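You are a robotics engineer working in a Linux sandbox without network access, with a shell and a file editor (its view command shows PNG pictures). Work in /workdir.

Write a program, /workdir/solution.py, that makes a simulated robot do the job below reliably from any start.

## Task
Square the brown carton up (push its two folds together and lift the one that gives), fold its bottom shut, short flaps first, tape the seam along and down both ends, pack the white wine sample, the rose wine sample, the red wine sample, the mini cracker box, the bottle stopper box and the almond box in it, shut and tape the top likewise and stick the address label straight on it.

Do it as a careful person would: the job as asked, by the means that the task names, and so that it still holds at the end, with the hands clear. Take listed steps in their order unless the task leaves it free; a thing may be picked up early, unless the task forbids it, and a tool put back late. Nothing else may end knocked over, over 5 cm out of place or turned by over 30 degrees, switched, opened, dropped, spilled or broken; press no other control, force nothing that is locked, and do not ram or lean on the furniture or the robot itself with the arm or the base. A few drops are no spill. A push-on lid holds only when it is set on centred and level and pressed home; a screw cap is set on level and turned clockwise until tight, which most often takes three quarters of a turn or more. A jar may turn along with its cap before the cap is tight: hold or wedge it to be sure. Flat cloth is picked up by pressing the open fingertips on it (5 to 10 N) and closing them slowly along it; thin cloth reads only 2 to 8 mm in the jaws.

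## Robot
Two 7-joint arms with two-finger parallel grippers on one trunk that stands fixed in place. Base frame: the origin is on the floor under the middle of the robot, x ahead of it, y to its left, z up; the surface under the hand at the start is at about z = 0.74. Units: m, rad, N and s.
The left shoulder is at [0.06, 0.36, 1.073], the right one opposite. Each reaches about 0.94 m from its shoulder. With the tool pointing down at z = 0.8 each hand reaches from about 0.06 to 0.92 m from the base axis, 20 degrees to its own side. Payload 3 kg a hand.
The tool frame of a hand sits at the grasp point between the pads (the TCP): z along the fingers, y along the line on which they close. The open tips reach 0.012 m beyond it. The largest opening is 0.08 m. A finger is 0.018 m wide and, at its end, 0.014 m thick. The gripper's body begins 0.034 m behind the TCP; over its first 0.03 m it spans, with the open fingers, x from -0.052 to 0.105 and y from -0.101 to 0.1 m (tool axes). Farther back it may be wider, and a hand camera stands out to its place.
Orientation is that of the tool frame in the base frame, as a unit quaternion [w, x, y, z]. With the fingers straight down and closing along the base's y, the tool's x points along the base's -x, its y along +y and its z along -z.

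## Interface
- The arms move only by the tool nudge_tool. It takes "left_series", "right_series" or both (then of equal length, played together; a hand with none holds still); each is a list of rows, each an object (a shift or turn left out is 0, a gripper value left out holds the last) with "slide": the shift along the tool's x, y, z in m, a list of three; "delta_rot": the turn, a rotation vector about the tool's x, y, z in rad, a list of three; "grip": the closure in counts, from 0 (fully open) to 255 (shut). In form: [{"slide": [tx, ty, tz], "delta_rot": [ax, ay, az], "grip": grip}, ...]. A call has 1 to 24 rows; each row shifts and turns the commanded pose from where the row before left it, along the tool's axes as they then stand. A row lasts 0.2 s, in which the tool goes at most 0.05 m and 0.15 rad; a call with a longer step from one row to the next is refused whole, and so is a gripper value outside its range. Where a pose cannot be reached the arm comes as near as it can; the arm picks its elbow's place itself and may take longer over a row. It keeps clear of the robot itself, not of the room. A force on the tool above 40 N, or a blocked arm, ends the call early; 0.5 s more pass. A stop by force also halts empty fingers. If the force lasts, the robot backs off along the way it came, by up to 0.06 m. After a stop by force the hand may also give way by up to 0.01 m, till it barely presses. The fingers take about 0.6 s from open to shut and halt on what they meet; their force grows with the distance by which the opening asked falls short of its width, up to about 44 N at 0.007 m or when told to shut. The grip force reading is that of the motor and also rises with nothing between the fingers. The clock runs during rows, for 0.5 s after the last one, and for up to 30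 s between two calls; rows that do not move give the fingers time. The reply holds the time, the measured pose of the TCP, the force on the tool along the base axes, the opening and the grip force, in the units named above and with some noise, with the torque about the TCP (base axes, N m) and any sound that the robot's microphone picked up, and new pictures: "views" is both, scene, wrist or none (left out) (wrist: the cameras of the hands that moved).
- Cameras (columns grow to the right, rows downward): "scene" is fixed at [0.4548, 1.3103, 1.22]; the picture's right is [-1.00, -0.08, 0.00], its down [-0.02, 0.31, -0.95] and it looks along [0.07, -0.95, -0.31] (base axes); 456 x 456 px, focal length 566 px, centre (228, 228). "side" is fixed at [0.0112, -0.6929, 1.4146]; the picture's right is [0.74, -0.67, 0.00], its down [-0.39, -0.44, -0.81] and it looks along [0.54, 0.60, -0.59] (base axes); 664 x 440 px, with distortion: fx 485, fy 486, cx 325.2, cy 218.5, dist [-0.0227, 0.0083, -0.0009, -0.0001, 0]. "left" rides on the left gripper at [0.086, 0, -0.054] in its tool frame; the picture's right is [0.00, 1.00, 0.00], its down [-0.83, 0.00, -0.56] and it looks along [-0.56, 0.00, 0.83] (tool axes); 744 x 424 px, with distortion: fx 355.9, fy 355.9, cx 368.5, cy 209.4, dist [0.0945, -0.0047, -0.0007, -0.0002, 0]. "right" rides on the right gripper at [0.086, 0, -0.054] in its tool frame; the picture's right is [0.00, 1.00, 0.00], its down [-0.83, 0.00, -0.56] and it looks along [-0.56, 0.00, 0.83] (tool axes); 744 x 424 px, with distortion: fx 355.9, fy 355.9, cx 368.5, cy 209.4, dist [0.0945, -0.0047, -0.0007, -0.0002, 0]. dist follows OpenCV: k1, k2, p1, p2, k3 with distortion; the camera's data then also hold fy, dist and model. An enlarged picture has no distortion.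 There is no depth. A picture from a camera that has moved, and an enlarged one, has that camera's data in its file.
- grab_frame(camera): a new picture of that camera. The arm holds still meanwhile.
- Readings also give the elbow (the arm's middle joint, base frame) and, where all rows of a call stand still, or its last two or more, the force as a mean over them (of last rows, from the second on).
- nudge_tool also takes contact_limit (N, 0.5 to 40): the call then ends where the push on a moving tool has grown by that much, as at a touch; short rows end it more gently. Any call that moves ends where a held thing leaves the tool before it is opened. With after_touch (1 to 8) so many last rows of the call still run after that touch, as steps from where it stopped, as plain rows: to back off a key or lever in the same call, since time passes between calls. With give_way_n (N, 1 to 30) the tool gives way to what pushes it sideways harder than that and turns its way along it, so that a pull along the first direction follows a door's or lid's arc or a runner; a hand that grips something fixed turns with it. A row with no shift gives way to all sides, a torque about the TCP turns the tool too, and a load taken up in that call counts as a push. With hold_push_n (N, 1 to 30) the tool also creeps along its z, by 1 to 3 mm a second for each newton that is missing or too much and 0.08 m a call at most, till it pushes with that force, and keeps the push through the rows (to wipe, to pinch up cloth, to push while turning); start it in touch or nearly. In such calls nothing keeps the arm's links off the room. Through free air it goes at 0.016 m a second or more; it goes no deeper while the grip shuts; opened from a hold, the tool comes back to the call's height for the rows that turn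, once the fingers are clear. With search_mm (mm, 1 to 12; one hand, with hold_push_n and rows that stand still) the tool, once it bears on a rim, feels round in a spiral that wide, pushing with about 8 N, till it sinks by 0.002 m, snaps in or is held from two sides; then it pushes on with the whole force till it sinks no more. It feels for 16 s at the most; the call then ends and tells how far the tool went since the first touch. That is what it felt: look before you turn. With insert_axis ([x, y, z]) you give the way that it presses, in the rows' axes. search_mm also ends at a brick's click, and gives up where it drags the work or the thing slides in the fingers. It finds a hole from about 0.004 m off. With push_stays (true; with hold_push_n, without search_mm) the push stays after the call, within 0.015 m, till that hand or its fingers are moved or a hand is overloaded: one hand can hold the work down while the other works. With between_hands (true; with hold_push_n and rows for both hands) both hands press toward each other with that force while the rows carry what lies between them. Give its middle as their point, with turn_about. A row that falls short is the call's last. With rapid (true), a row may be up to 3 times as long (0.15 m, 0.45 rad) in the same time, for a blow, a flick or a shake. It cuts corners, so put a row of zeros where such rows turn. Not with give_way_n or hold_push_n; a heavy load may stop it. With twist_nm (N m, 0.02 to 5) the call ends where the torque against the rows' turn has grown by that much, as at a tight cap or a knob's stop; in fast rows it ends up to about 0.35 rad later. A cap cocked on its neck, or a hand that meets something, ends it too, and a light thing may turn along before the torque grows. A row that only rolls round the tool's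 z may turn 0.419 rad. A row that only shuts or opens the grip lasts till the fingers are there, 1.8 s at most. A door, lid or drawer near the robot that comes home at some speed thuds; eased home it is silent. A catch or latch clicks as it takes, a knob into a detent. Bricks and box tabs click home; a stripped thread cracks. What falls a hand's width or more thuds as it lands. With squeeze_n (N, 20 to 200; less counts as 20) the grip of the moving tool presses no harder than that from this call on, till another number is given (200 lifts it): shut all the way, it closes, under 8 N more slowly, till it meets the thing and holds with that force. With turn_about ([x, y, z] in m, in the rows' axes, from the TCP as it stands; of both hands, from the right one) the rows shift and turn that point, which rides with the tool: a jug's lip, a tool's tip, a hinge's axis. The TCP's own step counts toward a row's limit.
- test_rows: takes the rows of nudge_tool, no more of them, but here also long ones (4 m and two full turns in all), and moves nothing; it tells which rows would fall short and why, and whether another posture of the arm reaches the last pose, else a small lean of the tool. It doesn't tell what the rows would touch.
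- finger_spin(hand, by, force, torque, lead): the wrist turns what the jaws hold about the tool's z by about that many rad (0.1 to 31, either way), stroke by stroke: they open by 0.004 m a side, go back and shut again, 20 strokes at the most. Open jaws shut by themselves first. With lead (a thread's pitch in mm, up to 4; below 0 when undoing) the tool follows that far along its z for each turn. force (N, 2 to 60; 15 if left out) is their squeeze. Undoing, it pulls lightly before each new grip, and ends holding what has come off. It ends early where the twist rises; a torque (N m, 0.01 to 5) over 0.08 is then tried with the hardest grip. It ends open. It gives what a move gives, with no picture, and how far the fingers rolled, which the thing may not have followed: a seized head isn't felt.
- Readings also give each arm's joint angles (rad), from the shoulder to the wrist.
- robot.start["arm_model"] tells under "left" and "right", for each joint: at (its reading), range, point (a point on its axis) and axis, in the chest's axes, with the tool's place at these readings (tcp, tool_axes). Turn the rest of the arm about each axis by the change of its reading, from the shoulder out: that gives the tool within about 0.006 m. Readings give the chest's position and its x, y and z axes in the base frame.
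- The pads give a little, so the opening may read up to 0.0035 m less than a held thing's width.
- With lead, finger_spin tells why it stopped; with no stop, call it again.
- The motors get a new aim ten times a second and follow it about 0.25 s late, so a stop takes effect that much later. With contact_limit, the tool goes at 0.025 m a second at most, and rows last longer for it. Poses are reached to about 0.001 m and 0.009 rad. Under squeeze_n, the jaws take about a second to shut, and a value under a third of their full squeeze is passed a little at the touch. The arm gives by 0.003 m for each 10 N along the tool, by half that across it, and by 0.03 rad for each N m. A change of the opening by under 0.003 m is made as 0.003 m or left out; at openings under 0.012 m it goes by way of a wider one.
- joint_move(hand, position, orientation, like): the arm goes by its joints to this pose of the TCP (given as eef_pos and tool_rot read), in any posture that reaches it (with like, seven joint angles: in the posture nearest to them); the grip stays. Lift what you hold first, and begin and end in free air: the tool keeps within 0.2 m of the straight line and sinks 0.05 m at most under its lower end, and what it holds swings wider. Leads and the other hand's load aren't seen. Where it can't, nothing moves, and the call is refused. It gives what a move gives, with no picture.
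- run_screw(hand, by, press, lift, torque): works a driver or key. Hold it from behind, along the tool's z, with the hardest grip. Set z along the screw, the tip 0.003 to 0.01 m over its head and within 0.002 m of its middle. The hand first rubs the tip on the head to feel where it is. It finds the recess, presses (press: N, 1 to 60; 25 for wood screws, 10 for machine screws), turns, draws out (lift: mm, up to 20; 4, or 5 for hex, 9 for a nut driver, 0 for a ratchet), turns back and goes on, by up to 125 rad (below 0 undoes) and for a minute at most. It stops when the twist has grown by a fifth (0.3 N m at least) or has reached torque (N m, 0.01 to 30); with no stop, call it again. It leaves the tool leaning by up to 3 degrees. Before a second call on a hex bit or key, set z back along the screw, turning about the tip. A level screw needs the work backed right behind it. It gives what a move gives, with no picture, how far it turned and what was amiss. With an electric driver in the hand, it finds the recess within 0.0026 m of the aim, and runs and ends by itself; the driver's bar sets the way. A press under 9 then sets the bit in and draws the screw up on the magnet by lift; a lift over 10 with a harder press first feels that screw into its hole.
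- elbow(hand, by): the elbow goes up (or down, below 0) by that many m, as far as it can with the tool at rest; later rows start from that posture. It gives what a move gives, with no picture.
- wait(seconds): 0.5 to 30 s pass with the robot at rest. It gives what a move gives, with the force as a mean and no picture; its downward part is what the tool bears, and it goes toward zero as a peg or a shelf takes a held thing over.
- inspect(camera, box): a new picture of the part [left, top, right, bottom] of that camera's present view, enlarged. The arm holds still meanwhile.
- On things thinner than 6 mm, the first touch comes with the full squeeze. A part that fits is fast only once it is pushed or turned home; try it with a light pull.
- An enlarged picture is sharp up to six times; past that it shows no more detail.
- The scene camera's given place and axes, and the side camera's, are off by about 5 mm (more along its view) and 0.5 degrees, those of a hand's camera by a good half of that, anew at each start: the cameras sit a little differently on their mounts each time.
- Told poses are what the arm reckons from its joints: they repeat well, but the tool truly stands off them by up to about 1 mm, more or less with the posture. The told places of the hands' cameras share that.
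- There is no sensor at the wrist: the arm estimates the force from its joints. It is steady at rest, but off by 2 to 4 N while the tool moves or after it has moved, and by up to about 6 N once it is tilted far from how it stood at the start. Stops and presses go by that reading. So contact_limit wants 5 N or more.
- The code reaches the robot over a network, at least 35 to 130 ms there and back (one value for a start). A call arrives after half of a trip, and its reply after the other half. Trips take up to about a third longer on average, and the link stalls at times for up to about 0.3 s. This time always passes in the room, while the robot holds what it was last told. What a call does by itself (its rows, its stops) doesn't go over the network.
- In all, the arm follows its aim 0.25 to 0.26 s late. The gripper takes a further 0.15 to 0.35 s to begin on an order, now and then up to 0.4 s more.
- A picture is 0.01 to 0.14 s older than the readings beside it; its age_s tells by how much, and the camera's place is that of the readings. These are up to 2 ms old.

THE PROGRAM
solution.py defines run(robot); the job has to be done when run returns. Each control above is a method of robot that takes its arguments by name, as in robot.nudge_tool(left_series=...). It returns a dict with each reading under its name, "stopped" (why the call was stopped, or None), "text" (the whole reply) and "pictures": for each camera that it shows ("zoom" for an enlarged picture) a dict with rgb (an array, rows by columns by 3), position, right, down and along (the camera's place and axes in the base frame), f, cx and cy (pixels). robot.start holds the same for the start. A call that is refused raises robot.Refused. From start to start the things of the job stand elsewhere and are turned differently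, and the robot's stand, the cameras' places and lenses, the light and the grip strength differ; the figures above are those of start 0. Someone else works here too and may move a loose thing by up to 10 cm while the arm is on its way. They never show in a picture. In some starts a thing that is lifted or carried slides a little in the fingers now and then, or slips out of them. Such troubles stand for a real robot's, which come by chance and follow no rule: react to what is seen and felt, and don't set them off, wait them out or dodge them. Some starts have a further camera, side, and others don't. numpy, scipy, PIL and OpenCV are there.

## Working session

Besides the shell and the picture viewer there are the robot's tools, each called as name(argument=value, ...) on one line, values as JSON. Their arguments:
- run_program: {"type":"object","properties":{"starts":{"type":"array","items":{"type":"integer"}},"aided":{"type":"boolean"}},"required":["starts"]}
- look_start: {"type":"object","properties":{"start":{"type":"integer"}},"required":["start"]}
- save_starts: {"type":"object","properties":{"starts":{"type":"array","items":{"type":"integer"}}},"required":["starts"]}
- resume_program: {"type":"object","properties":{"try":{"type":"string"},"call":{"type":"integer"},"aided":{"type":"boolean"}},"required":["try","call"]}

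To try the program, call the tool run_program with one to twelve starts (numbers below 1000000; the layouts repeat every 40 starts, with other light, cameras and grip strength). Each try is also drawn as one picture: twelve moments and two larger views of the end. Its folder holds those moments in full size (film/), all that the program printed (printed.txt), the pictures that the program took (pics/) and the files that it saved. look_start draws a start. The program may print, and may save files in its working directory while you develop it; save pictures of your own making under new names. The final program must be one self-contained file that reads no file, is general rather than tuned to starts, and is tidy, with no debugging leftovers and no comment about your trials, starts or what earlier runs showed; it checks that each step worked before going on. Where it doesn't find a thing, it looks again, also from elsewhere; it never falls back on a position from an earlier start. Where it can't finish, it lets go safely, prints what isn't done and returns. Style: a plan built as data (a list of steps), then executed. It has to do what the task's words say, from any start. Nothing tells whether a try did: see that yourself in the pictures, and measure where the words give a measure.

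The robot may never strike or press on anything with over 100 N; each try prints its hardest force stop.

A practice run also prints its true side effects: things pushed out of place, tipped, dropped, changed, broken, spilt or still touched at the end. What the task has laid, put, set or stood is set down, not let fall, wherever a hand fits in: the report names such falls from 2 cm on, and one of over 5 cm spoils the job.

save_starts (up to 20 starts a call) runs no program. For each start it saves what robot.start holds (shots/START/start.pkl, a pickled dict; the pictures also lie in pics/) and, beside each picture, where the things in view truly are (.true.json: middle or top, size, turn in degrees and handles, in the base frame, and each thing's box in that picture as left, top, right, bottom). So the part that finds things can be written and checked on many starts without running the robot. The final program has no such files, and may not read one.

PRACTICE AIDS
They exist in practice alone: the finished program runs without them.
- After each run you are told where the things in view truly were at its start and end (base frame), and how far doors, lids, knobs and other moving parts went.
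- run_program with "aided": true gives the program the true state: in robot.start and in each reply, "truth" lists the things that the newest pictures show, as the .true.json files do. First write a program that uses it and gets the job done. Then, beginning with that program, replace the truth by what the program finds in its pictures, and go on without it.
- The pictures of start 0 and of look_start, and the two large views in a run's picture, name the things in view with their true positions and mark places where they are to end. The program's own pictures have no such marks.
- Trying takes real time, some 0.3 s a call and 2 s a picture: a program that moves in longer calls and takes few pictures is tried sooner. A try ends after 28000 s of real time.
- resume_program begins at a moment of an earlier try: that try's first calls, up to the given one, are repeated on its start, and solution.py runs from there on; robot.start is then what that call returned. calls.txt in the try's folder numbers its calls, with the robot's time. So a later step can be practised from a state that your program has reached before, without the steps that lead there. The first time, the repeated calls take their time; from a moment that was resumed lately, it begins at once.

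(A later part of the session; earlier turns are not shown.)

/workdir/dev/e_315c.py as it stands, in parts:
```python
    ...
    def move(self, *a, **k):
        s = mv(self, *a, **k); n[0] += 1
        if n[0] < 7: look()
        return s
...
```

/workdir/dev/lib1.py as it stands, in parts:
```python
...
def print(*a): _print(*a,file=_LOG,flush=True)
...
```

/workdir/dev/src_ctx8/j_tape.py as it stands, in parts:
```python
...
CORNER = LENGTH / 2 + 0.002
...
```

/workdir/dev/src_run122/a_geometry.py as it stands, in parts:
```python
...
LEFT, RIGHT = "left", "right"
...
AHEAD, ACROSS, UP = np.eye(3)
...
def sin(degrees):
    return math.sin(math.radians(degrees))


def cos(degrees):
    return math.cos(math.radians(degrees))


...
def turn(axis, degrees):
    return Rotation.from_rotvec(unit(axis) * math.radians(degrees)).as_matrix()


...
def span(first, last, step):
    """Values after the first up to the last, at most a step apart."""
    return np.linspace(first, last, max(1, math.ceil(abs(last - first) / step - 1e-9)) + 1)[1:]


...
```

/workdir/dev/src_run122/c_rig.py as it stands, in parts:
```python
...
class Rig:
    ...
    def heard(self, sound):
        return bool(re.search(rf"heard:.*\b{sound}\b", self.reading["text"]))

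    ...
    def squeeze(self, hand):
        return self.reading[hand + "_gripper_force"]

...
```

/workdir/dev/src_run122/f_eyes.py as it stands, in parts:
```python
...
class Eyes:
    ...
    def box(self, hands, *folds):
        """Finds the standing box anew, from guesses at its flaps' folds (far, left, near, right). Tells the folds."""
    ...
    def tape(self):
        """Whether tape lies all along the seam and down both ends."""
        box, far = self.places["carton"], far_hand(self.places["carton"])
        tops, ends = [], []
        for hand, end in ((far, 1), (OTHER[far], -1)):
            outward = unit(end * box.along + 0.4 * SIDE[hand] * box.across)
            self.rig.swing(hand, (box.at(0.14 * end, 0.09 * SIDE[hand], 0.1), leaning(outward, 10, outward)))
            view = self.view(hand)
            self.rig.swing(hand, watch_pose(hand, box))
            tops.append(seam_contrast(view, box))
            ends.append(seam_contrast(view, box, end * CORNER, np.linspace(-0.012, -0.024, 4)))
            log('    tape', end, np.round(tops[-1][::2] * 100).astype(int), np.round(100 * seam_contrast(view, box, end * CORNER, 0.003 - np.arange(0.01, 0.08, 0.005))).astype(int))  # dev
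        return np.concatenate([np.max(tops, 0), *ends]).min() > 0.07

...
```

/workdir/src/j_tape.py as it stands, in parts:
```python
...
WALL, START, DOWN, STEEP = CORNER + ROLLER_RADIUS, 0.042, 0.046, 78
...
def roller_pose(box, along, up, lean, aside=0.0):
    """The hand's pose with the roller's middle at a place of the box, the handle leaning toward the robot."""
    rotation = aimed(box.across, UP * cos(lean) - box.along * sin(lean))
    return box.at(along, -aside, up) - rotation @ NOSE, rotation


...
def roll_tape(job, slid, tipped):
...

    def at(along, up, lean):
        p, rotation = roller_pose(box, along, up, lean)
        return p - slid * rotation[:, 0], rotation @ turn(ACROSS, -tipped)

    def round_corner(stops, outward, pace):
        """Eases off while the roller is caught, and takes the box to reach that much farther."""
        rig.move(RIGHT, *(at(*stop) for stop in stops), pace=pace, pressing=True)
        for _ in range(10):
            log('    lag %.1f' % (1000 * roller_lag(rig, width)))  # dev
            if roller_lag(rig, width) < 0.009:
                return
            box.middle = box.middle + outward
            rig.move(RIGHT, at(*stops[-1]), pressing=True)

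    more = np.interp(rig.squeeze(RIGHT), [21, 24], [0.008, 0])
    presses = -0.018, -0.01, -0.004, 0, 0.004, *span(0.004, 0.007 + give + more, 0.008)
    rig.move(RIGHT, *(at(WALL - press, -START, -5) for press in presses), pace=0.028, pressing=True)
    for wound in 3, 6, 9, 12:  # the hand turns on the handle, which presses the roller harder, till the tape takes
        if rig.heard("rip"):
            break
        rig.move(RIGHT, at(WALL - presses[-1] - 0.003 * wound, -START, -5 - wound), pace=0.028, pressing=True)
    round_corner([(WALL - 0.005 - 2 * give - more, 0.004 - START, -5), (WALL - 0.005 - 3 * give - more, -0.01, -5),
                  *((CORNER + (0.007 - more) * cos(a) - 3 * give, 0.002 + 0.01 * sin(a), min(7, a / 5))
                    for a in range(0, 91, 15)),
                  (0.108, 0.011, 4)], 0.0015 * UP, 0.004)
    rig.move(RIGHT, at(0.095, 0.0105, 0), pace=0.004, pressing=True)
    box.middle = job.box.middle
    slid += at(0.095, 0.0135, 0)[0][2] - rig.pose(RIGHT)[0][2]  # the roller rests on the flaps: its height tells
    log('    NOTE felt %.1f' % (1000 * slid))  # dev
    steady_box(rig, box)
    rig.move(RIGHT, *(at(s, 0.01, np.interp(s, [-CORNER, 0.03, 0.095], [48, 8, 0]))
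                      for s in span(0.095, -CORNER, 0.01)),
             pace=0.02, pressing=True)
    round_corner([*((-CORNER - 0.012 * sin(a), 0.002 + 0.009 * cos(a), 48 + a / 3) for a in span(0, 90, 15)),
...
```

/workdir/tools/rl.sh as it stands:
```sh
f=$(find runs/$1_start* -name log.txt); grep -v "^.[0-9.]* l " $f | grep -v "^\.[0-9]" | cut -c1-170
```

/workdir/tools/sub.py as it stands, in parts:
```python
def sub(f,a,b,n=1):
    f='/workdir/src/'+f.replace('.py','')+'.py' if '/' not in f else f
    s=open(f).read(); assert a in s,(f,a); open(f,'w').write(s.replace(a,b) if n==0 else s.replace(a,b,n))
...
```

```bash
cd /workdir; cat > /tmp/e.py <<'E'
exec(open('tools/sub.py').read())
s=open('src/j_tape.py').read()
a=s.index("    more = np.interp(rig.squeeze(RIGHT), [21, 24]"); b=s.index("    rig.move(RIGHT, at(0.095, 0.0105, 0)")
sub('j_tape',s[a:b],'''    weakness = np.interp(rig.squeeze(RIGHT), [21, 24], [1, 0])
    more, wound = 0.008 * weakness, 0
    presses = -0.018, -0.01, -0.004, 0, 0.004, *span(0.004, 0.007 + give + more, 0.008)
    rig.move(RIGHT, *(at(WALL - press, -START, -5) for press in presses), pace=0.028, pressing=True)
    while wound < 6 and not rig.heard("rip"):  # the tape rips off the roll once its end has stuck
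        wound += 3
        rig.move(RIGHT, at(WALL - presses[-1], -START, -5, wound), pressing=True)
    round_corner([(WALL - 0.005 - 2 * give - more, 0.004 - START, -5, wound + weakness),
                  (WALL - 0.005 - 3 * give - more, -0.01, -5, wound + 3 * weakness),
                  *((CORNER + (0.007 - more) * cos(a) - 3 * give, 0.002 + 0.01 * sin(a), min(7, a / 5),
                     np.interp(a, [0, 60], [wound + 4 * weakness, 0]))
                    for a in range(0, 91, 15)),
                  (0.108, 0.011, 4)], 0.0015 * UP, 0.004)
''')
sub('j_tape','''    def at(along, up, lean):
        p, rotation = roller_pose(box, along, up, lean)
        return p - slid * rotation[:, 0], rotation @ turn(ACROSS, -tipped)
''','''    def at(along, up, lean, wound=0):
        """The hand may be wound some degrees against the handle, which presses the roller harder."""
        p, rotation = roller_pose(box, along, up, lean)
        return p - slid * rotation[:, 0], turn(box.across, wound) @ rotation @ turn(ACROSS, -tipped)
''')
sub('f_eyes','np.linspace(-0.012, -0.024, 4)','np.linspace(-0.012, -0.03, 5)')
E
python3 /tmp/e.py; python3 tools/build.py -x dev/e_315c.py; grep -h "    tape -\?1 " $(ls -t runs/1[01]*/*/log.txt runs/1[01]*/log.txt 2>/dev/null) | python3 -c "
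import sys,re,collections
C=collections.Counter()
for l in sys.stdin:
    v=list(map(int,re.findall(r'\[([^\]]*)\]',l)[-1].split())); k=next((i for i,x in enumerate(v) if x<=7 and i>0),len(v)); C[l.split()[1],7+5*(k-1)]+=1
print(sorted(C.items()))"
```

```text
[(('-1', 57), 21), (('-1', 62), 45), (('-1', 77), 49), (('1', 7), 8), (('1', 17), 4), (('1', 37), 8), (('1', 42), 1), (('1', 52), 1), (('1', 57), 27), (('1', 62), 22), (('1', 77), 44)]
```

resume_program(try="122_start315", call=247, aided=true)

```text
start 315: the program ran to its end; ended at 549 s after 34 calls; force stops 0; side effects: parcel gun is still touched; picture: runs/127_start315/film.png
truly, at the start (base frame, m): brown carton middle [0.572, -0.045, 0.742], turned -87.0 degrees; white wine sample middle [0.621, 0.193, 0.758], turned 141.0 degrees; brown carton inside top [0.528, -0.048, 0.828], turned -87.0 degrees; rose wine sample middle [0.402, 0.02, 0.758], turned 82.0 degrees; red wine sample middle [0.873, 0.085, 0.758], turned 31.0 degrees; mini cracker box middle [0.592, 0.314, 0.757], turned 75.0 degrees; bottle stopper box middle [0.813, -0.053, 0.756], turned -151.0 degrees; almond box middle [0.746, 0.098, 0.755], turned 10.0 degrees; address label middle [0.482, -0.664, 0.815], turned -127.0 degrees; brown carton right bottom flap middle [0.494, -0.255, 0.745], turned to -0.0 degrees (shut 90.0, open 0.0); brown carton back bottom flap middle [0.489, -0.22, 0.752], turned to 0.0 degrees (shut 90.0, open 0.0); brown carton right wall middle [0.584, -0.25, 0.745], turned to 2.0 degrees (shut 90.0, open 0.0); brown carton back wall middle [0.582, -0.215, 0.752], turned to 178.0 degrees (shut 90.0, open 0.0); red tape gun middle [0.505, -0.472, 0.769], turned -17.0 degrees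; brown carton back top flap middle [0.676, -0.209, 0.752], turned to 0.0 degrees (shut 90.0, open 0.0); brown carton front bottom flap middle [0.479, -0.05, 0.742], turned to 0.0 degrees (shut 90.0, open 0.0)
truly, at the end (base frame, m): brown carton middle [0.559, 0.234, 0.876], turned 174.0 degrees; white wine sample middle [0.717, 0.275, 0.758], turned 180.0 degrees; brown carton inside top [0.549, 0.148, 0.921], turned 174.0 degrees; rose wine sample middle [0.49, 0.324, 0.758], turned 90.0 degrees; red wine sample middle [0.819, 0.2, 0.758], turned 0.0 degrees; mini cracker box middle [0.592, 0.314, 0.757], turned 75.0 degrees; bottle stopper box middle [0.769, 0.028, 0.756], turned -151.0 degrees; almond box middle [0.792, 0.124, 0.755], turned 0.0 degrees; address label middle [0.482, -0.664, 0.815], turned -127.0 degrees; red tape gun middle [0.532, -0.012, 0.964], turned -12.0 degrees; brown carton left bottom flap middle [0.628, 0.139, 0.923], turned to 90.0 degrees (shut 90.0, open 0.0); brown carton back bottom flap middle [0.544, 0.104, 0.927], turned to 90.0 degrees (shut 90.0, open 0.0); brown carton back wall middle [0.54, 0.061, 0.876], turned to 90.1 degrees (shut 90.0, open 0.0); brown carton left wall middle [0.67, 0.134, 0.876], turned to 89.9 degrees (shut 90.0, open 0.0); brown carton front bottom flap middle [0.554, 0.191, 0.927], turned to 90.3 degrees (shut 90.0, open 0.0); brown carton right bottom flap middle [0.471, 0.156, 0.923], turned to 90.0 degrees (shut 90.0, open 0.0)
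truly, parts that move: brown carton right bottom flap turns from 90 (shut) to 0 (open) degrees: -0 at the start, -0 to 90 on the way, 90 at the end; brown carton back bottom flap turns from 90 (shut) to 0 (open) degrees: 0 at the start, 0 to 90.1 on the way, 90 at the end; brown carton right wall turns from 90 (shut) to 0 (open) degrees: 2 at the start, 2 to 89.9 on the way, 89.9 at the end; brown carton back wall turns from 90 (shut) to 0 (open) degrees: 178 at the start, 90.1 to 178 on the way, 90.1 at the end; brown carton back top flap turns from 90 (shut) to 0 (open) degrees: 0 at the start, 0 to 0 on the way, 0 at the end; brown carton front bottom flap turns from 90 (shut) to 0 (open) degrees: 0 at the start, 0 to 90.3 on the way, 90.3 at the end; brown carton left bottom flap turns from 90 (shut) to 0 (open) degrees: 89.8 at the start, 89.8 to 90 on the way, 90 at the end; brown carton front top flap turns from 90 (shut) to 0 (open) degrees: 1.2 at the start, 1.2 to 1.5 on the way, 1.4 at the end
```

```bash
cd /workdir; sh tools/rl.sh 127
```

```text
    handle -1.0 [-5.7 -1.   0.5 -0.6  0.5] 0.88 [-0. -0. -0.]
ROLL 0.0 0.0 squeeze 19.8 w 0.022
   GUN [-0. -0. -0.] -98.0 89 nose [159.2 -14.4 -86.7] w 0.0220 sq 19.8 F [ 2.7 -1.5 -4.1] box [0.558, 0.232, 0.876] 173.0 90 []
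 501.8 r [0.711 0.115 1.059] e [ 1 -1  1] 0.02 F [ 6 -1 -3] w0.023   heard: rip
   GUN [ 0.  3. -1.] -66.0 88 nose [121.5  -0.7 -42.1] w 0.0232 sq 20.1 F [ 5.9 -0.9 -3.2] box [0.558, 0.232, 0.876] 173.0 90 ['heard: rip']
   GUN [ 0.  5. -0.] -71.0 88 nose [113.1  -1.4 -39. ] w 0.0245 sq 19.8 F [ 6.  -1.4 -3. ] box [0.558, 0.232, 0.876] 173.0 90 []
 503.5 r [0.712 0.115 1.06 ] e [ 2 -1  1] 0.03 F [ 6 -1 -3] w0.025  
   GUN [ 1.  6. -0.] -74.0 88 nose [104.9  -0.3 -36.5] w 0.0254 sq 20.2 F [ 6.5 -1.2 -3.1] box [0.558, 0.232, 0.876] 173.0 90 []
 508.9 r [0.67  0.12  1.119] e [0 0 2] 0.01 F [ 6 -1 -2] w0.024   heard: rip, rip
 510.3 r [0.674 0.12  1.119] e [1 0 3] 0.02 F [ 6  0 -1] w0.024   heard: rip
   GUN [-5.  4. -1.] -21.0 87 nose [112.7   0.4  13.1] w 0.0239 sq 20.1 F [ 5.5  0.2 -1.2] box [0.558, 0.232, 0.876] 173.0 90 ['heard: rip']
    lag 18.0
   GUN [-5.  4. -1.] -22.0 87 nose [112.    0.2  13.7] w 0.0239 sq 20.2 F [ 4.5  0.1 -3.8] box [0.558, 0.232, 0.876] 173.0 90 []
    lag 17.0
   GUN [-5.  4. -1.] -22.0 87 nose [109.7   0.2  15.6] w 0.0239 sq 19.6 F [ 3.  -0.9 -2.4] box [0.558, 0.232, 0.876] 173.0 90 []
    lag 15.1
    lag 14.3
    lag 12.5
    lag 12.0
    lag 8.8
 515.8 r [0.673 0.121 1.125] e [0 1 2] 0.00 F [2 1 2] w0.022   heard: rip
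    NOTE felt -7.8
 528.6 r [0.308 0.159 1.086] e [-2  1  1] 0.01 F [-1  1  0] w0.022   heard: rip, rip, rip, rip
 533.0 r [0.24  0.166 0.992] e [-2  1  0] 0.01 F [-5  1 -2] w0.022   heard: rip
    lag 3.2
 535.9 r [0.244 0.165 0.958] e [-3  1  0] 0.01 F [-2  0 -3] w0.023   heard: rip
    NOTE wall 6 w1.0
 540.7 r [0.338 0.156 1.053] e [-1  1  2] 0.01 F [-3 -1 -3] w0.023   heard: snap
    handle 8.0 [-14.3  -1.4   1.1  -1.6   0.6] 0.84 [-8. -0. -0.]
    tape [27 21 20 21 24 24 27 30 30 29 27 20] [31 26 24 25 26 25 23 25 20 19 20 20  9  1  1]
```

```bash
cd /workdir; python3 tools/final.py; cp solution.py dev/final_128.py; rm -rf dev/src_run128; cp -r src dev/src_run128; diff dev/final_122.py solution.py; grep -n "truth\|open(\|log(\|# dev\|pickle" solution.py
```

```text
undefined []
unused []
2476 lines; 0 over 120; longest 120
1141c1141
<             ends.append(seam_contrast(view, box, end * CORNER, np.linspace(-0.012, -0.024, 4)))
---
>             ends.append(seam_contrast(view, box, end * CORNER, np.linspace(-0.012, -0.03, 5)))
1835c1835,1836
<     def at(along, up, lean):
---
>     def at(along, up, lean, wound=0):
>         """The hand may be wound some degrees against the handle, which presses the roller harder."""
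1837c1838
<         return p - slid * rotation[:, 0], rotation @ turn(ACROSS, -tipped)
---
>         return p - slid * rotation[:, 0], turn(box.across, wound) @ rotation @ turn(ACROSS, -tipped)
1842c1843
<         for _ in range(5):
---
>         for _ in range(10):
1848,1854c1849,1859
<     for more in np.interp(rig.squeeze(RIGHT), [21, 24], [0.008, 0]), 0.01, 0.015:
<         presses = -0.018, -0.01, -0.004, 0, 0.004, *span(0.004, 0.007 + give + more, 0.008)
<         rig.move(RIGHT, *(at(WALL - press, -START, -5) for press in presses), pace=0.028, pressing=True)
<         if rig.heard("rip"):  # the tape's end has stuck
<             break
<     round_corner([(WALL - 0.005 - 2 * give - more, 0.004 - START, -5), (WALL - 0.005 - 3 * give - more, -0.01, -5),
<                   *((CORNER + (0.007 - more) * cos(a) - 3 * give, 0.002 + 0.01 * sin(a), min(7, a / 5))
---
>     weakness = np.interp(rig.squeeze(RIGHT), [21, 24], [1, 0])
>     more, wound = 0.008 * weakness, 0
>     presses = -0.018, -0.01, -0.004, 0, 0.004, *span(0.004, 0.007 + give + more, 0.008)
>     rig.move(RIGHT, *(at(WALL - press, -START, -5) for press in presses), pace=0.028, pressing=True)
>     while wound < 6 and not rig.heard("rip"):  # the tape rips off the roll once its end has stuck
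>         wound += 3
>         rig.move(RIGHT, at(WALL - presses[-1], -START, -5, wound), pressing=True)
>     round_corner([(WALL - 0.005 - 2 * give - more, 0.004 - START, -5, wound + weakness),
>                   (WALL - 0.005 - 3 * give - more, -0.01, -5, wound + 3 * weakness),
>                   *((CORNER + (0.007 - more) * cos(a) - 3 * give, 0.002 + 0.01 * sin(a), min(7, a / 5),
>                      np.interp(a, [0, 60], [wound + 4 * weakness, 0]))
641:    r, g, b = np.moveaxis(np.log(rgb.astype(np.float32) + 12), -1, 0)
```

run_program(starts=[315,88,324,325,328,330,334,340,341,345,351,359])

```text
start 315: the program ran to its end; ended at 487 s after 151 calls; force stops 0; side effects: none; picture: runs/128_start315/film.png
truly, at the start (base frame, m): brown carton middle [0.572, -0.045, 0.742], turned -87.0 degrees; white wine sample middle [0.621, 0.193, 0.758], turned 141.0 degrees; brown carton inside top [0.528, -0.048, 0.828], turned -87.0 degrees; rose wine sample middle [0.402, 0.02, 0.758], turned 82.0 degrees; red wine sample middle [0.873, 0.085, 0.758], turned 31.0 degrees; mini cracker box middle [0.592, 0.314, 0.757], turned 75.0 degrees; bottle stopper box middle [0.813, -0.053, 0.756], turned -151.0 degrees; almond box middle [0.746, 0.098, 0.755], turned 10.0 degrees; address label middle [0.482, -0.664, 0.815], turned -127.0 degrees; brown carton right bottom flap middle [0.494, -0.255, 0.745], turned to -0.0 degrees (shut 90.0, open 0.0); brown carton back bottom flap middle [0.489, -0.22, 0.752], turned to 0.0 degrees (shut 90.0, open 0.0); brown carton right wall middle [0.584, -0.25, 0.745], turned to 2.0 degrees (shut 90.0, open 0.0); brown carton back wall middle [0.582, -0.215, 0.752], turned to 178.0 degrees (shut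 90.0, open 0.0); red tape gun middle [0.505, -0.472, 0.769], turned -17.0 degrees; brown carton back top flap middle [0.676, -0.209, 0.752], turned to 0.0 degrees (shut 90.0, open 0.0); brown carton front bottom flap middle [0.479, -0.05, 0.742], turned to 0.0 degrees (shut 90.0, open 0.0)
truly, at the end (base frame, m): white wine sample middle [0.717, 0.275, 0.758], turned -180.0 degrees; brown carton inside top [0.528, -0.048, 0.828], turned -87.0 degrees; rose wine sample middle [0.49, 0.323, 0.758], turned 90.0 degrees; red wine sample middle [0.962, 0.126, 0.758], turned 31.0 degrees; mini cracker box middle [0.592, 0.314, 0.757], turned 75.0 degrees; bottle stopper box middle [0.771, 0.027, 0.756], turned -151.0 degrees; almond box middle [0.792, 0.125, 0.755], turned 0.0 degrees; address label middle [0.482, -0.664, 0.815], turned -127.0 degrees; red tape gun middle [0.505, -0.472, 0.769], turned -17.0 degrees; label feeder middle [0.503, -0.68, 0.777], turned -127.0 degrees
truly, parts that move: brown carton right bottom flap turns from 90 (shut) to 0 (open) degrees: -0 at the start, -0 to -0 on the way, -0 at the end; brown carton back bottom flap turns from 90 (shut) to 0 (open) degrees: 0 at the start, 0 to 0 on the way, 0 at the end; brown carton right wall turns from 90 (shut) to 0 (open) degrees: 2 at the start, 2 to 2 on the way, 2 at the end; brown carton back wall turns from 90 (shut) to 0 (open) degrees: 178 at the start, 178 to 178 on the way, 178 at the end; brown carton back top flap turns from 90 (shut) to 0 (open) degrees: 0 at the start, 0 to 0 on the way, 0 at the end; brown carton front bottom flap turns from 90 (shut) to 0 (open) degrees: 0 at the start, 0 to 0 on the way, 0 at the end; brown carton right top flap turns from 90 (shut) to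 0 (open) degrees: -0 at the start, -0 to -0 on the way, -0 at the end; brown carton left top flap turns from 90 (shut) to 0 (open) degrees: 0 at the start, 0 to 0 on the way, 0 at the end
make room: the red wine sample cannot be got at
make room: the red wine sample cannot be got at
make room: the red wine sample cannot be got at
make room: the red wine sample cannot be got at
make room: the red wine sample cannot be got at
make room: the red wine sample cannot be got at
make room: the red wine sample cannot be got at
Not done: make room; square the carton up; stand the carton bottom up; fold the bottom shut; tape the bottom; lay the tape gun aside; turn the box over; pack the white wine sample; pack the rose wine sample; pack the red wine sample; pack the mini cracker box; pack the bottle stopper box; pack the almond box; fold the top shut; tape the top; put the tape gun back; stick the label on; press the label down; take the hands clear

start 88: the program ran to its end; ended at 1521 s after 745 calls; force stops 0; side effects: none; picture: runs/128_start88/film.png
truly, at the start (base frame, m): brown carton middle [0.523, 0.191, 0.742], turned -55.0 degrees; white wine sample middle [0.365, 0.31, 0.758], turned 90.0 degrees; brown carton inside top [0.487, 0.165, 0.828], turned -55.0 degrees; rose wine sample middle [0.336, 0.483, 0.758], turned 66.0 degrees; red wine sample middle [0.486, 0.579, 0.758], turned -79.0 degrees; mini cracker box middle [0.472, 0.442, 0.757], turned 86.0 degrees; bottle stopper box middle [0.749, 0.255, 0.756], turned -120.0 degrees; almond box middle [0.67, 0.506, 0.755], turned -95.0 degrees; address label middle [0.537, -0.383, 0.815], turned -62.0 degrees; brown carton back bottom flap middle [0.544, -0.003, 0.752],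 turned to 0.0 degrees (shut 90.0, open 0.0); brown carton right bottom flap middle [0.567, -0.029, 0.745], turned to -0.0 degrees (shut 90.0, open 0.0); brown carton front bottom flap middle [0.446, 0.137, 0.742], turned to 0.0 degrees (shut 90.0, open 0.0); brown carton back wall middle [0.621, 0.051, 0.752], turned to 178.0 degrees (shut 90.0, open 0.0); brown carton left bottom flap middle [0.429, 0.168, 0.749], turned to 0.0 degrees (shut 90.0, open 0.0); brown carton left wall middle [0.503, 0.219, 0.749], turned to 2.0 degrees (shut 90.0, open 0.0); brown carton left top flap middle [0.577, 0.271, 0.749], turned to 0.0 degrees (shut 90.0, open 0.0)
truly, at the end (base frame, m): brown carton middle [0.532, 0.259, 0.792], turned -1.0 degrees; white wine sample middle [0.626, 0.152, 0.765], turned -90.0 degrees; brown carton inside top [0.53, 0.173, 0.748], turned -1.0 degrees; rose wine sample middle [0.432, 0.155, 0.765], turned -91.0 degrees; red wine sample middle [0.59, 0.154, 0.765], turned 90.0 degrees; mini cracker box middle [0.471, 0.155, 0.764], turned -91.0 degrees; almond box middle [0.531, 0.155, 0.79], turned 88.0 degrees; address label middle [0.539, 0.131, 0.845], turned -89.0 degrees; brown carton front top flap middle [0.531, 0.216, 0.843], turned to 90.2 degrees (shut 90.0, open 0.0); label feeder middle [0.56, -0.37, 0.777], turned -62.0 degrees; brown carton left top flap middle [0.451, 0.175, 0.839], turned to 89.9 degrees (shut 90.0, open 0.0); brown carton left wall middle [0.408, 0.176, 0.792], turned to 89.9 degrees (shut 90.0, open 0.0)
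truly, parts that move: brown carton back bottom flap turns from 90 (shut) to 0 (open) degrees: 0 at the start, -2.7 to 90.3 on the way, 90 at the end; brown carton right bottom flap turns from 90 (shut) to 0 (open) degrees: -0 at the start, -0.1 to 119.4 on the way, 89.7 at the end; brown carton front bottom flap turns from 90 (shut) to 0 (open) degrees: 0 at the start, -1.5 to 90.3 on the way, 90 at the end; brown carton back wall turns from 90 (shut) to 0 (open) degrees: 178 at the start, 45 to 178 on the way, 90.1 at the end; brown carton left bottom flap turns from 90 (shut) to 0 (open) degrees: 0 at the start, 0 to 122.3 on the way, 89.7 at the end; brown carton left wall turns from 90 (shut) to 0 (open) degrees: 2 at the start, 2 to 113.2 on the way, 89.9 at the end; brown carton left top flap turns from 90 (shut) to 0 (open) degrees: 0 at the start, -1.5 to 119.5 on the way, 89.9 at the end; brown carton back top flap turns from 90 (shut) to 0 (open) degrees: 0 at the start, 0 to 90.3 on the way, 90.2 at the end
tape the bottom: the tape has a gap
tape the bottom: the tape has a gap
The parcel is packed, taped and labelled.

start 324: the program ran to its end; ended at 1116 s after 551 calls; force stops 0; side effects: none; picture: runs/128_start324/film.png
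truly, at the start (base frame, m): brown carton middle [0.595, 0.039, 0.742], turned -55.0 degrees; white wine sample middle [0.492, 0.26, 0.758], turned -90.0 degrees; brown carton inside top [0.558, 0.013, 0.828], turned -55.0 degrees; rose wine sample middle [0.634, 0.429, 0.758], turned 115.0 degrees; red wine sample middle [0.823, 0.133, 0.758], turned 133.0 degrees; mini cracker box middle [0.46, 0.409, 0.757], turned -49.0 degrees; bottle stopper box middle [0.803, 0.298, 0.756], turned -101.0 degrees; almond box middle [0.631, 0.266, 0.755], turned 24.0 degrees; address label middle [0.767, -0.508, 0.815], turned -99.0 degrees; brown carton back bottom flap middle [0.616, -0.154, 0.752], turned to 0.0 degrees (shut 90.0, open 0.0); brown carton right bottom flap middle [0.639, -0.181, 0.745], turned to -0.0 degrees (shut 90.0, open 0.0); brown carton back wall middle [0.693, -0.1, 0.752], turned to 178.0 degrees (shut 90.0, open 0.0); brown carton front bottom flap middle [0.518, -0.015, 0.742], turned to 0.0 degrees (shut 90.0, open 0.0); brown carton left bottom flap middle [0.501, 0.016, 0.749], turned to 0.0 degrees (shut 90.0, open 0.0); brown carton back top flap middle [0.769, -0.046, 0.752], turned to 0.0 degrees (shut 90.0, open 0.0); brown carton left wall middle [0.575, 0.068, 0.749], turned to 2.0 degrees (shut 90.0, open 0.0)
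truly, at the end (base frame, m): brown carton middle [0.549, 0.251, 0.792], turned -1.0 degrees; white wine sample middle [0.645, 0.142, 0.765], turned 89.0 degrees; brown carton inside top [0.548, 0.164, 0.748], turned -1.0 degrees; rose wine sample middle [0.451, 0.144, 0.765], turned 89.0 degrees; red wine sample middle [0.609, 0.143, 0.765], turned 89.0 degrees; mini cracker box middle [0.49, 0.143, 0.764], turned -91.0 degrees; bottle stopper box middle [0.551, 0.143, 0.759], turned 89.0 degrees; almond box middle [0.548, 0.143, 0.79], turned 89.0 degrees; address label middle [0.561, 0.122, 0.845], turned -91.0 degrees; brown carton front top flap middle [0.548, 0.207, 0.843], turned to 90.2 degrees (shut 90.0, open 0.0); brown carton left top flap middle [0.469, 0.165, 0.839], turned to 89.9 degrees (shut 90.0, open 0.0)
truly, parts that move: brown carton back bottom flap turns from 90 (shut) to 0 (open) degrees: 0 at the start, -2.8 to 90.1 on the way, 90 at the end; brown carton right bottom flap turns from 90 (shut) to 0 (open) degrees: -0 at the start, -0.1 to 119.3 on the way, 89.7 at the end; brown carton back wall turns from 90 (shut) to 0 (open) degrees: 178 at the start, 45.3 to 178 on the way, 90.3 at the end; brown carton front bottom flap turns from 90 (shut) to 0 (open) degrees: 0 at the start, -1.5 to 90.3 on the way, 90 at the end; brown carton left bottom flap turns from 90 (shut) to 0 (open) degrees: 0 at the start, 0 to 120.7 on the way, 89.7 at the end; brown carton back top flap turns from 90 (shut) to 0 (open) degrees: 0 at the start, 0 to 90 on the way, 89.9 at the end; brown carton left wall turns from 90 (shut) to 0 (open) degrees: 2 at the start, 2 to 112.6 on the way, 89.7 at the end; brown carton left top flap turns from 90 (shut) to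 0 (open) degrees: 0 at the start, -1.5 to 119.7 on the way, 89.9 at the end
The parcel is packed, taped and labelled.

start 325: the program ran to its end; ended at 1011 s after 493 calls; force stops 0; side effects: none; picture: runs/128_start325/film.png
truly, at the start (base frame, m): brown carton middle [0.606, 0.149, 0.742], turned -78.0 degrees; white wine sample middle [0.471, 0.411, 0.758], turned -72.0 degrees; brown carton inside top [0.563, 0.139, 0.828], turned -78.0 degrees; rose wine sample middle [0.709, 0.468, 0.758], turned -19.0 degrees; red wine sample middle [0.872, 0.068, 0.758], turned -150.0 degrees; mini cracker box middle [0.793, 0.328, 0.757], turned 31.0 degrees; bottle stopper box middle [0.814, 0.17, 0.756], turned -12.0 degrees; almond box middle [0.584, 0.495, 0.755], turned 56.0 degrees; address label middle [0.757, -0.42, 0.815], turned -95.0 degrees; brown carton back bottom flap middle [0.552, -0.037, 0.752], turned to 0.0 degrees (shut 90.0, open 0.0); brown carton right bottom flap middle [0.563, -0.071, 0.745], turned to -0.0 degrees (shut 90.0, open 0.0); brown carton back wall middle [0.643, -0.017, 0.752], turned to 178.0 degrees (shut 90.0, open 0.0); brown carton front bottom flap middle [0.515, 0.128, 0.742], turned to 0.0 degrees (shut 90.0, open 0.0); brown carton left bottom flap middle [0.511, 0.164, 0.749], turned to 0.0 degrees (shut 90.0, open 0.0); brown carton left wall middle [0.599, 0.183, 0.749], turned to 2.0 degrees (shut 90.0, open 0.0); brown carton back top flap middle [0.735, 0.003, 0.752], turned to 0.0 degrees (shut 90.0, open 0.0)
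truly, at the end (base frame, m): brown carton middle [0.565, 0.233, 0.792], turned -2.0 degrees; white wine sample middle [0.658, 0.124, 0.765], turned 89.0 degrees; brown carton inside top [0.562, 0.146, 0.748], turned -2.0 degrees; rose wine sample middle [0.464, 0.13, 0.765], turned -92.0 degrees; red wine sample middle [0.622, 0.125, 0.765], turned 89.0 degrees; mini cracker box middle [0.503, 0.129, 0.764], turned -92.0 degrees; bottle stopper box middle [0.564, 0.125, 0.759], turned 88.0 degrees; almond box middle [0.562, 0.127, 0.79], turned -92.0 degrees; address label middle [0.572, 0.104, 0.845], turned -91.0 degrees; brown carton front top flap middle [0.564, 0.19, 0.843], turned to 90.2 degrees (shut 90.0, open 0.0); brown carton left top flap middle [0.484, 0.149, 0.839], turned to 89.9 degrees (shut 90.0, open 0.0)
truly, parts that move: brown carton back bottom flap turns from 90 (shut) to 0 (open) degrees: 0 at the start, -2.7 to 90.1 on the way, 90 at the end; brown carton right bottom flap turns from 90 (shut) to 0 (open) degrees: -0 at the start, -0 to 118.8 on the way, 89.7 at the end; brown carton back wall turns from 90 (shut) to 0 (open) degrees: 178 at the start, 45 to 178 on the way, 90.1 at the end; brown carton front bottom flap turns from 90 (shut) to 0 (open) degrees: 0 at the start, -1.5 to 90.2 on the way, 90 at the end; brown carton left bottom flap turns from 90 (shut) to 0 (open) degrees: 0 at the start, 0 to 120.2 on the way, 89.7 at the end; brown carton left wall turns from 90 (shut) to 0 (open) degrees: 2 at the start, 2 to 114 on the way, 89.9 at the end; brown carton back top flap turns from 90 (shut) to 0 (open) degrees: 0 at the start, -0.1 to 90.3 on the way, 90.2 at the end; brown carton left top flap turns from 90 (shut) to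 0 (open) degrees: 0 at the start, 0 to 119.2 on the way, 89.9 at the end
The parcel is packed, taped and labelled.

start 328: the program ran to its end; ended at 1119 s after 540 calls; force stops 0; side effects: none; picture: runs/128_start328/film.png
truly, at the start (base frame, m): brown carton middle [0.523, 0.191, 0.742], turned -55.0 degrees; white wine sample middle [0.365, 0.31, 0.758], turned 90.0 degrees; brown carton inside top [0.487, 0.165, 0.828], turned -55.0 degrees; rose wine sample middle [0.336, 0.483, 0.758], turned 66.0 degrees; red wine sample middle [0.486, 0.579, 0.758], turned -79.0 degrees; mini cracker box middle [0.472, 0.442, 0.757], turned 86.0 degrees; bottle stopper box middle [0.749, 0.255, 0.756], turned -120.0 degrees; almond box middle [0.67, 0.506, 0.755], turned -95.0 degrees; address label middle [0.537, -0.383, 0.815], turned -62.0 degrees; brown carton back bottom flap middle [0.544, -0.003, 0.752], turned to 0.0 degrees (shut 90.0, open 0.0); brown carton right bottom flap middle [0.567, -0.029, 0.745], turned to -0.0 degrees (shut 90.0, open 0.0); brown carton back wall middle [0.621, 0.051, 0.752], turned to 178.0 degrees (shut 90.0, open 0.0); brown carton front bottom flap middle [0.446, 0.137, 0.742], turned to 0.0 degrees (shut 90.0, open 0.0); brown carton left wall middle [0.503, 0.219, 0.749], turned to 2.0 degrees (shut 90.0, open 0.0); brown carton left bottom flap middle [0.429, 0.168, 0.749], turned to 0.0 degrees (shut 90.0, open 0.0); brown carton left top flap middle [0.577, 0.271, 0.749], turned to 0.0 degrees (shut 90.0, open 0.0)
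truly, at the end (base frame, m): brown carton middle [0.528, 0.249, 0.792], turned 1.0 degrees; white wine sample middle [0.626, 0.145, 0.765], turned -89.0 degrees; brown carton inside top [0.529, 0.163, 0.748], turned 1.0 degrees; rose wine sample middle [0.431, 0.143, 0.765], turned -89.0 degrees; red wine sample middle [0.59, 0.145, 0.765], turned 91.0 degrees; mini cracker box middle [0.47, 0.143, 0.764], turned -89.0 degrees; bottle stopper box middle [0.53, 0.146, 0.759], turned 91.0 degrees; almond box middle [0.53, 0.144, 0.79], turned 90.0 degrees; address label middle [0.54, 0.121, 0.845], turned -89.0 degrees; label feeder middle [0.56, -0.37, 0.777], turned -62.0 degrees; brown carton front top flap middle [0.529, 0.206, 0.843], turned to 90.2 degrees (shut 90.0, open 0.0); brown carton left top flap middle [0.451, 0.162, 0.839], turned to 89.9 degrees (shut 90.0, open 0.0)
truly, parts that move: brown carton back bottom flap turns from 90 (shut) to 0 (open) degrees: 0 at the start, -2.9 to 90.3 on the way, 90 at the end; brown carton right bottom flap turns from 90 (shut) to 0 (open) degrees: -0 at the start, -0.1 to 118.3 on the way, 89.7 at the end; brown carton back wall turns from 90 (shut) to 0 (open) degrees: 178 at the start, 45.9 to 178 on the way, 90.2 at the end; brown carton front bottom flap turns from 90 (shut) to 0 (open) degrees: 0 at the start, -1.5 to 90.3 on the way, 90 at the end; brown carton left wall turns from 90 (shut) to 0 (open) degrees: 2 at the start, 2 to 112.6 on the way, 89.8 at the end; brown carton left bottom flap turns from 90 (shut) to 0 (open) degrees: 0 at the start, 0 to 120.7 on the way, 89.7 at the end; brown carton left top flap turns from 90 (shut) to 0 (open) degrees: 0 at the start, -1.5 to 119.5 on the way, 89.9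 at the end; brown carton back top flap turns from 90 (shut) to 0 (open) degrees: 0 at the start, -0.2 to 90.3 on the way, 90.2 at the end
tape the bottom: stopped in row 21 (right hand): the held thing left the tool; the commanded pose is now the measured one
The parcel is packed, taped and labelled.

start 330: the program ran to its end; ended at 1141 s after 582 calls; force stops 0; side effects: none; picture: runs/128_start330/film.png
truly, at the start (base frame, m): brown carton middle [0.6, 0.193, 0.742], turned -102.0 degrees; white wine sample middle [0.585, 0.413, 0.758], turned 132.0 degrees; brown carton inside top [0.556, 0.202, 0.828], turned -102.0 degrees; rose wine sample middle [0.789, 0.319, 0.758], turned -13.0 degrees; red wine sample middle [0.835, 0.215, 0.758], turned 99.0 degrees; mini cracker box middle [0.615, 0.526, 0.757], turned -178.0 degrees; bottle stopper box middle [0.717, 0.44, 0.756], turned -85.0 degrees; almond box middle [0.839, 0.38, 0.755], turned -177.0 degrees; address label middle [0.45, -0.366, 0.815], turned -101.0 degrees; brown carton back wall middle [0.565, 0.027, 0.752], turned to 178.0 degrees (shut 90.0, open 0.0); brown carton back top flap middle [0.657, 0.008, 0.752], turned to 0.0 degrees (shut 90.0, open 0.0); brown carton back bottom flap middle [0.473, 0.046, 0.752], turned to 0.0 degrees (shut 90.0, open 0.0); brown carton right bottom flap middle [0.47, 0.011, 0.745], turned to -0.0 degrees (shut 90.0, open 0.0); red tape gun middle [0.522, -0.204, 0.769], turned -20.0 degrees; brown carton front top flap middle [0.692, 0.174, 0.742], turned to 0.0 degrees (shut 90.0, open 0.0); brown carton left bottom flap middle [0.519, 0.246, 0.749], turned to 0.0 degrees (shut 90.0, open 0.0)
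truly, at the end (base frame, m): brown carton middle [0.568, 0.261, 0.792], turned -1.0 degrees; white wine sample middle [0.662, 0.152, 0.765], turned 90.0 degrees; brown carton inside top [0.567, 0.175, 0.748], turned -1.0 degrees; rose wine sample middle [0.467, 0.154, 0.765], turned 90.0 degrees; red wine sample middle [0.626, 0.155, 0.765], turned 90.0 degrees; mini cracker box middle [0.506, 0.156, 0.764], turned 90.0 degrees; bottle stopper box middle [0.566, 0.154, 0.759], turned 89.0 degrees; almond box middle [0.565, 0.156, 0.79], turned 89.0 degrees; address label middle [0.578, 0.133, 0.845], turned -91.0 degrees; label feeder middle [0.475, -0.371, 0.777], turned -101.0 degrees; brown carton front top flap middle [0.568, 0.218, 0.843], turned to 90.2 degrees (shut 90.0, open 0.0); brown carton left top flap middle [0.489, 0.175, 0.839], turned to 89.9 degrees (shut 90.0, open 0.0)
truly, parts that move: brown carton back wall turns from 90 (shut) to 0 (open) degrees: 178 at the start, 45 to 178 on the way, 90.1 at the end; brown carton back top flap turns from 90 (shut) to 0 (open) degrees: 0 at the start, -0.4 to 90.2 on the way, 90.1 at the end; brown carton back bottom flap turns from 90 (shut) to 0 (open) degrees: 0 at the start, -2.8 to 90.3 on the way, 90 at the end; brown carton right bottom flap turns from 90 (shut) to 0 (open) degrees: -0 at the start, -0 to 120.4 on the way, 89.7 at the end; brown carton front top flap turns from 90 (shut) to 0 (open) degrees: 0 at the start, -1.5 to 90.3 on the way, 90.2 at the end; brown carton left bottom flap turns from 90 (shut) to 0 (open) degrees: 0 at the start, 0 to 120.1 on the way, 89.7 at the end; brown carton left wall turns from 90 (shut) to 0 (open) degrees: 2 at the start, 2 to 135 on the way, 89.9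 at the end; brown carton front bottom flap turns from 90 (shut) to 0 (open) degrees: 0 at the start, -1.5 to 90.3 on the way, 90 at the end
tape the bottom: the tape gun has slid in the hand
tape the bottom: stopped in row 16 (right hand): the held thing left the tool; the commanded pose is now the measured one
pack the bottle stopper box: stopped in row 5 (left hand): the held thing left the tool; the commanded pose is now the measured one
The parcel is packed, taped and labelled.

start 334: the program ran to its end; ended at 1273 s after 639 calls; force stops 0; side effects: none; picture: runs/128_start334/film.png
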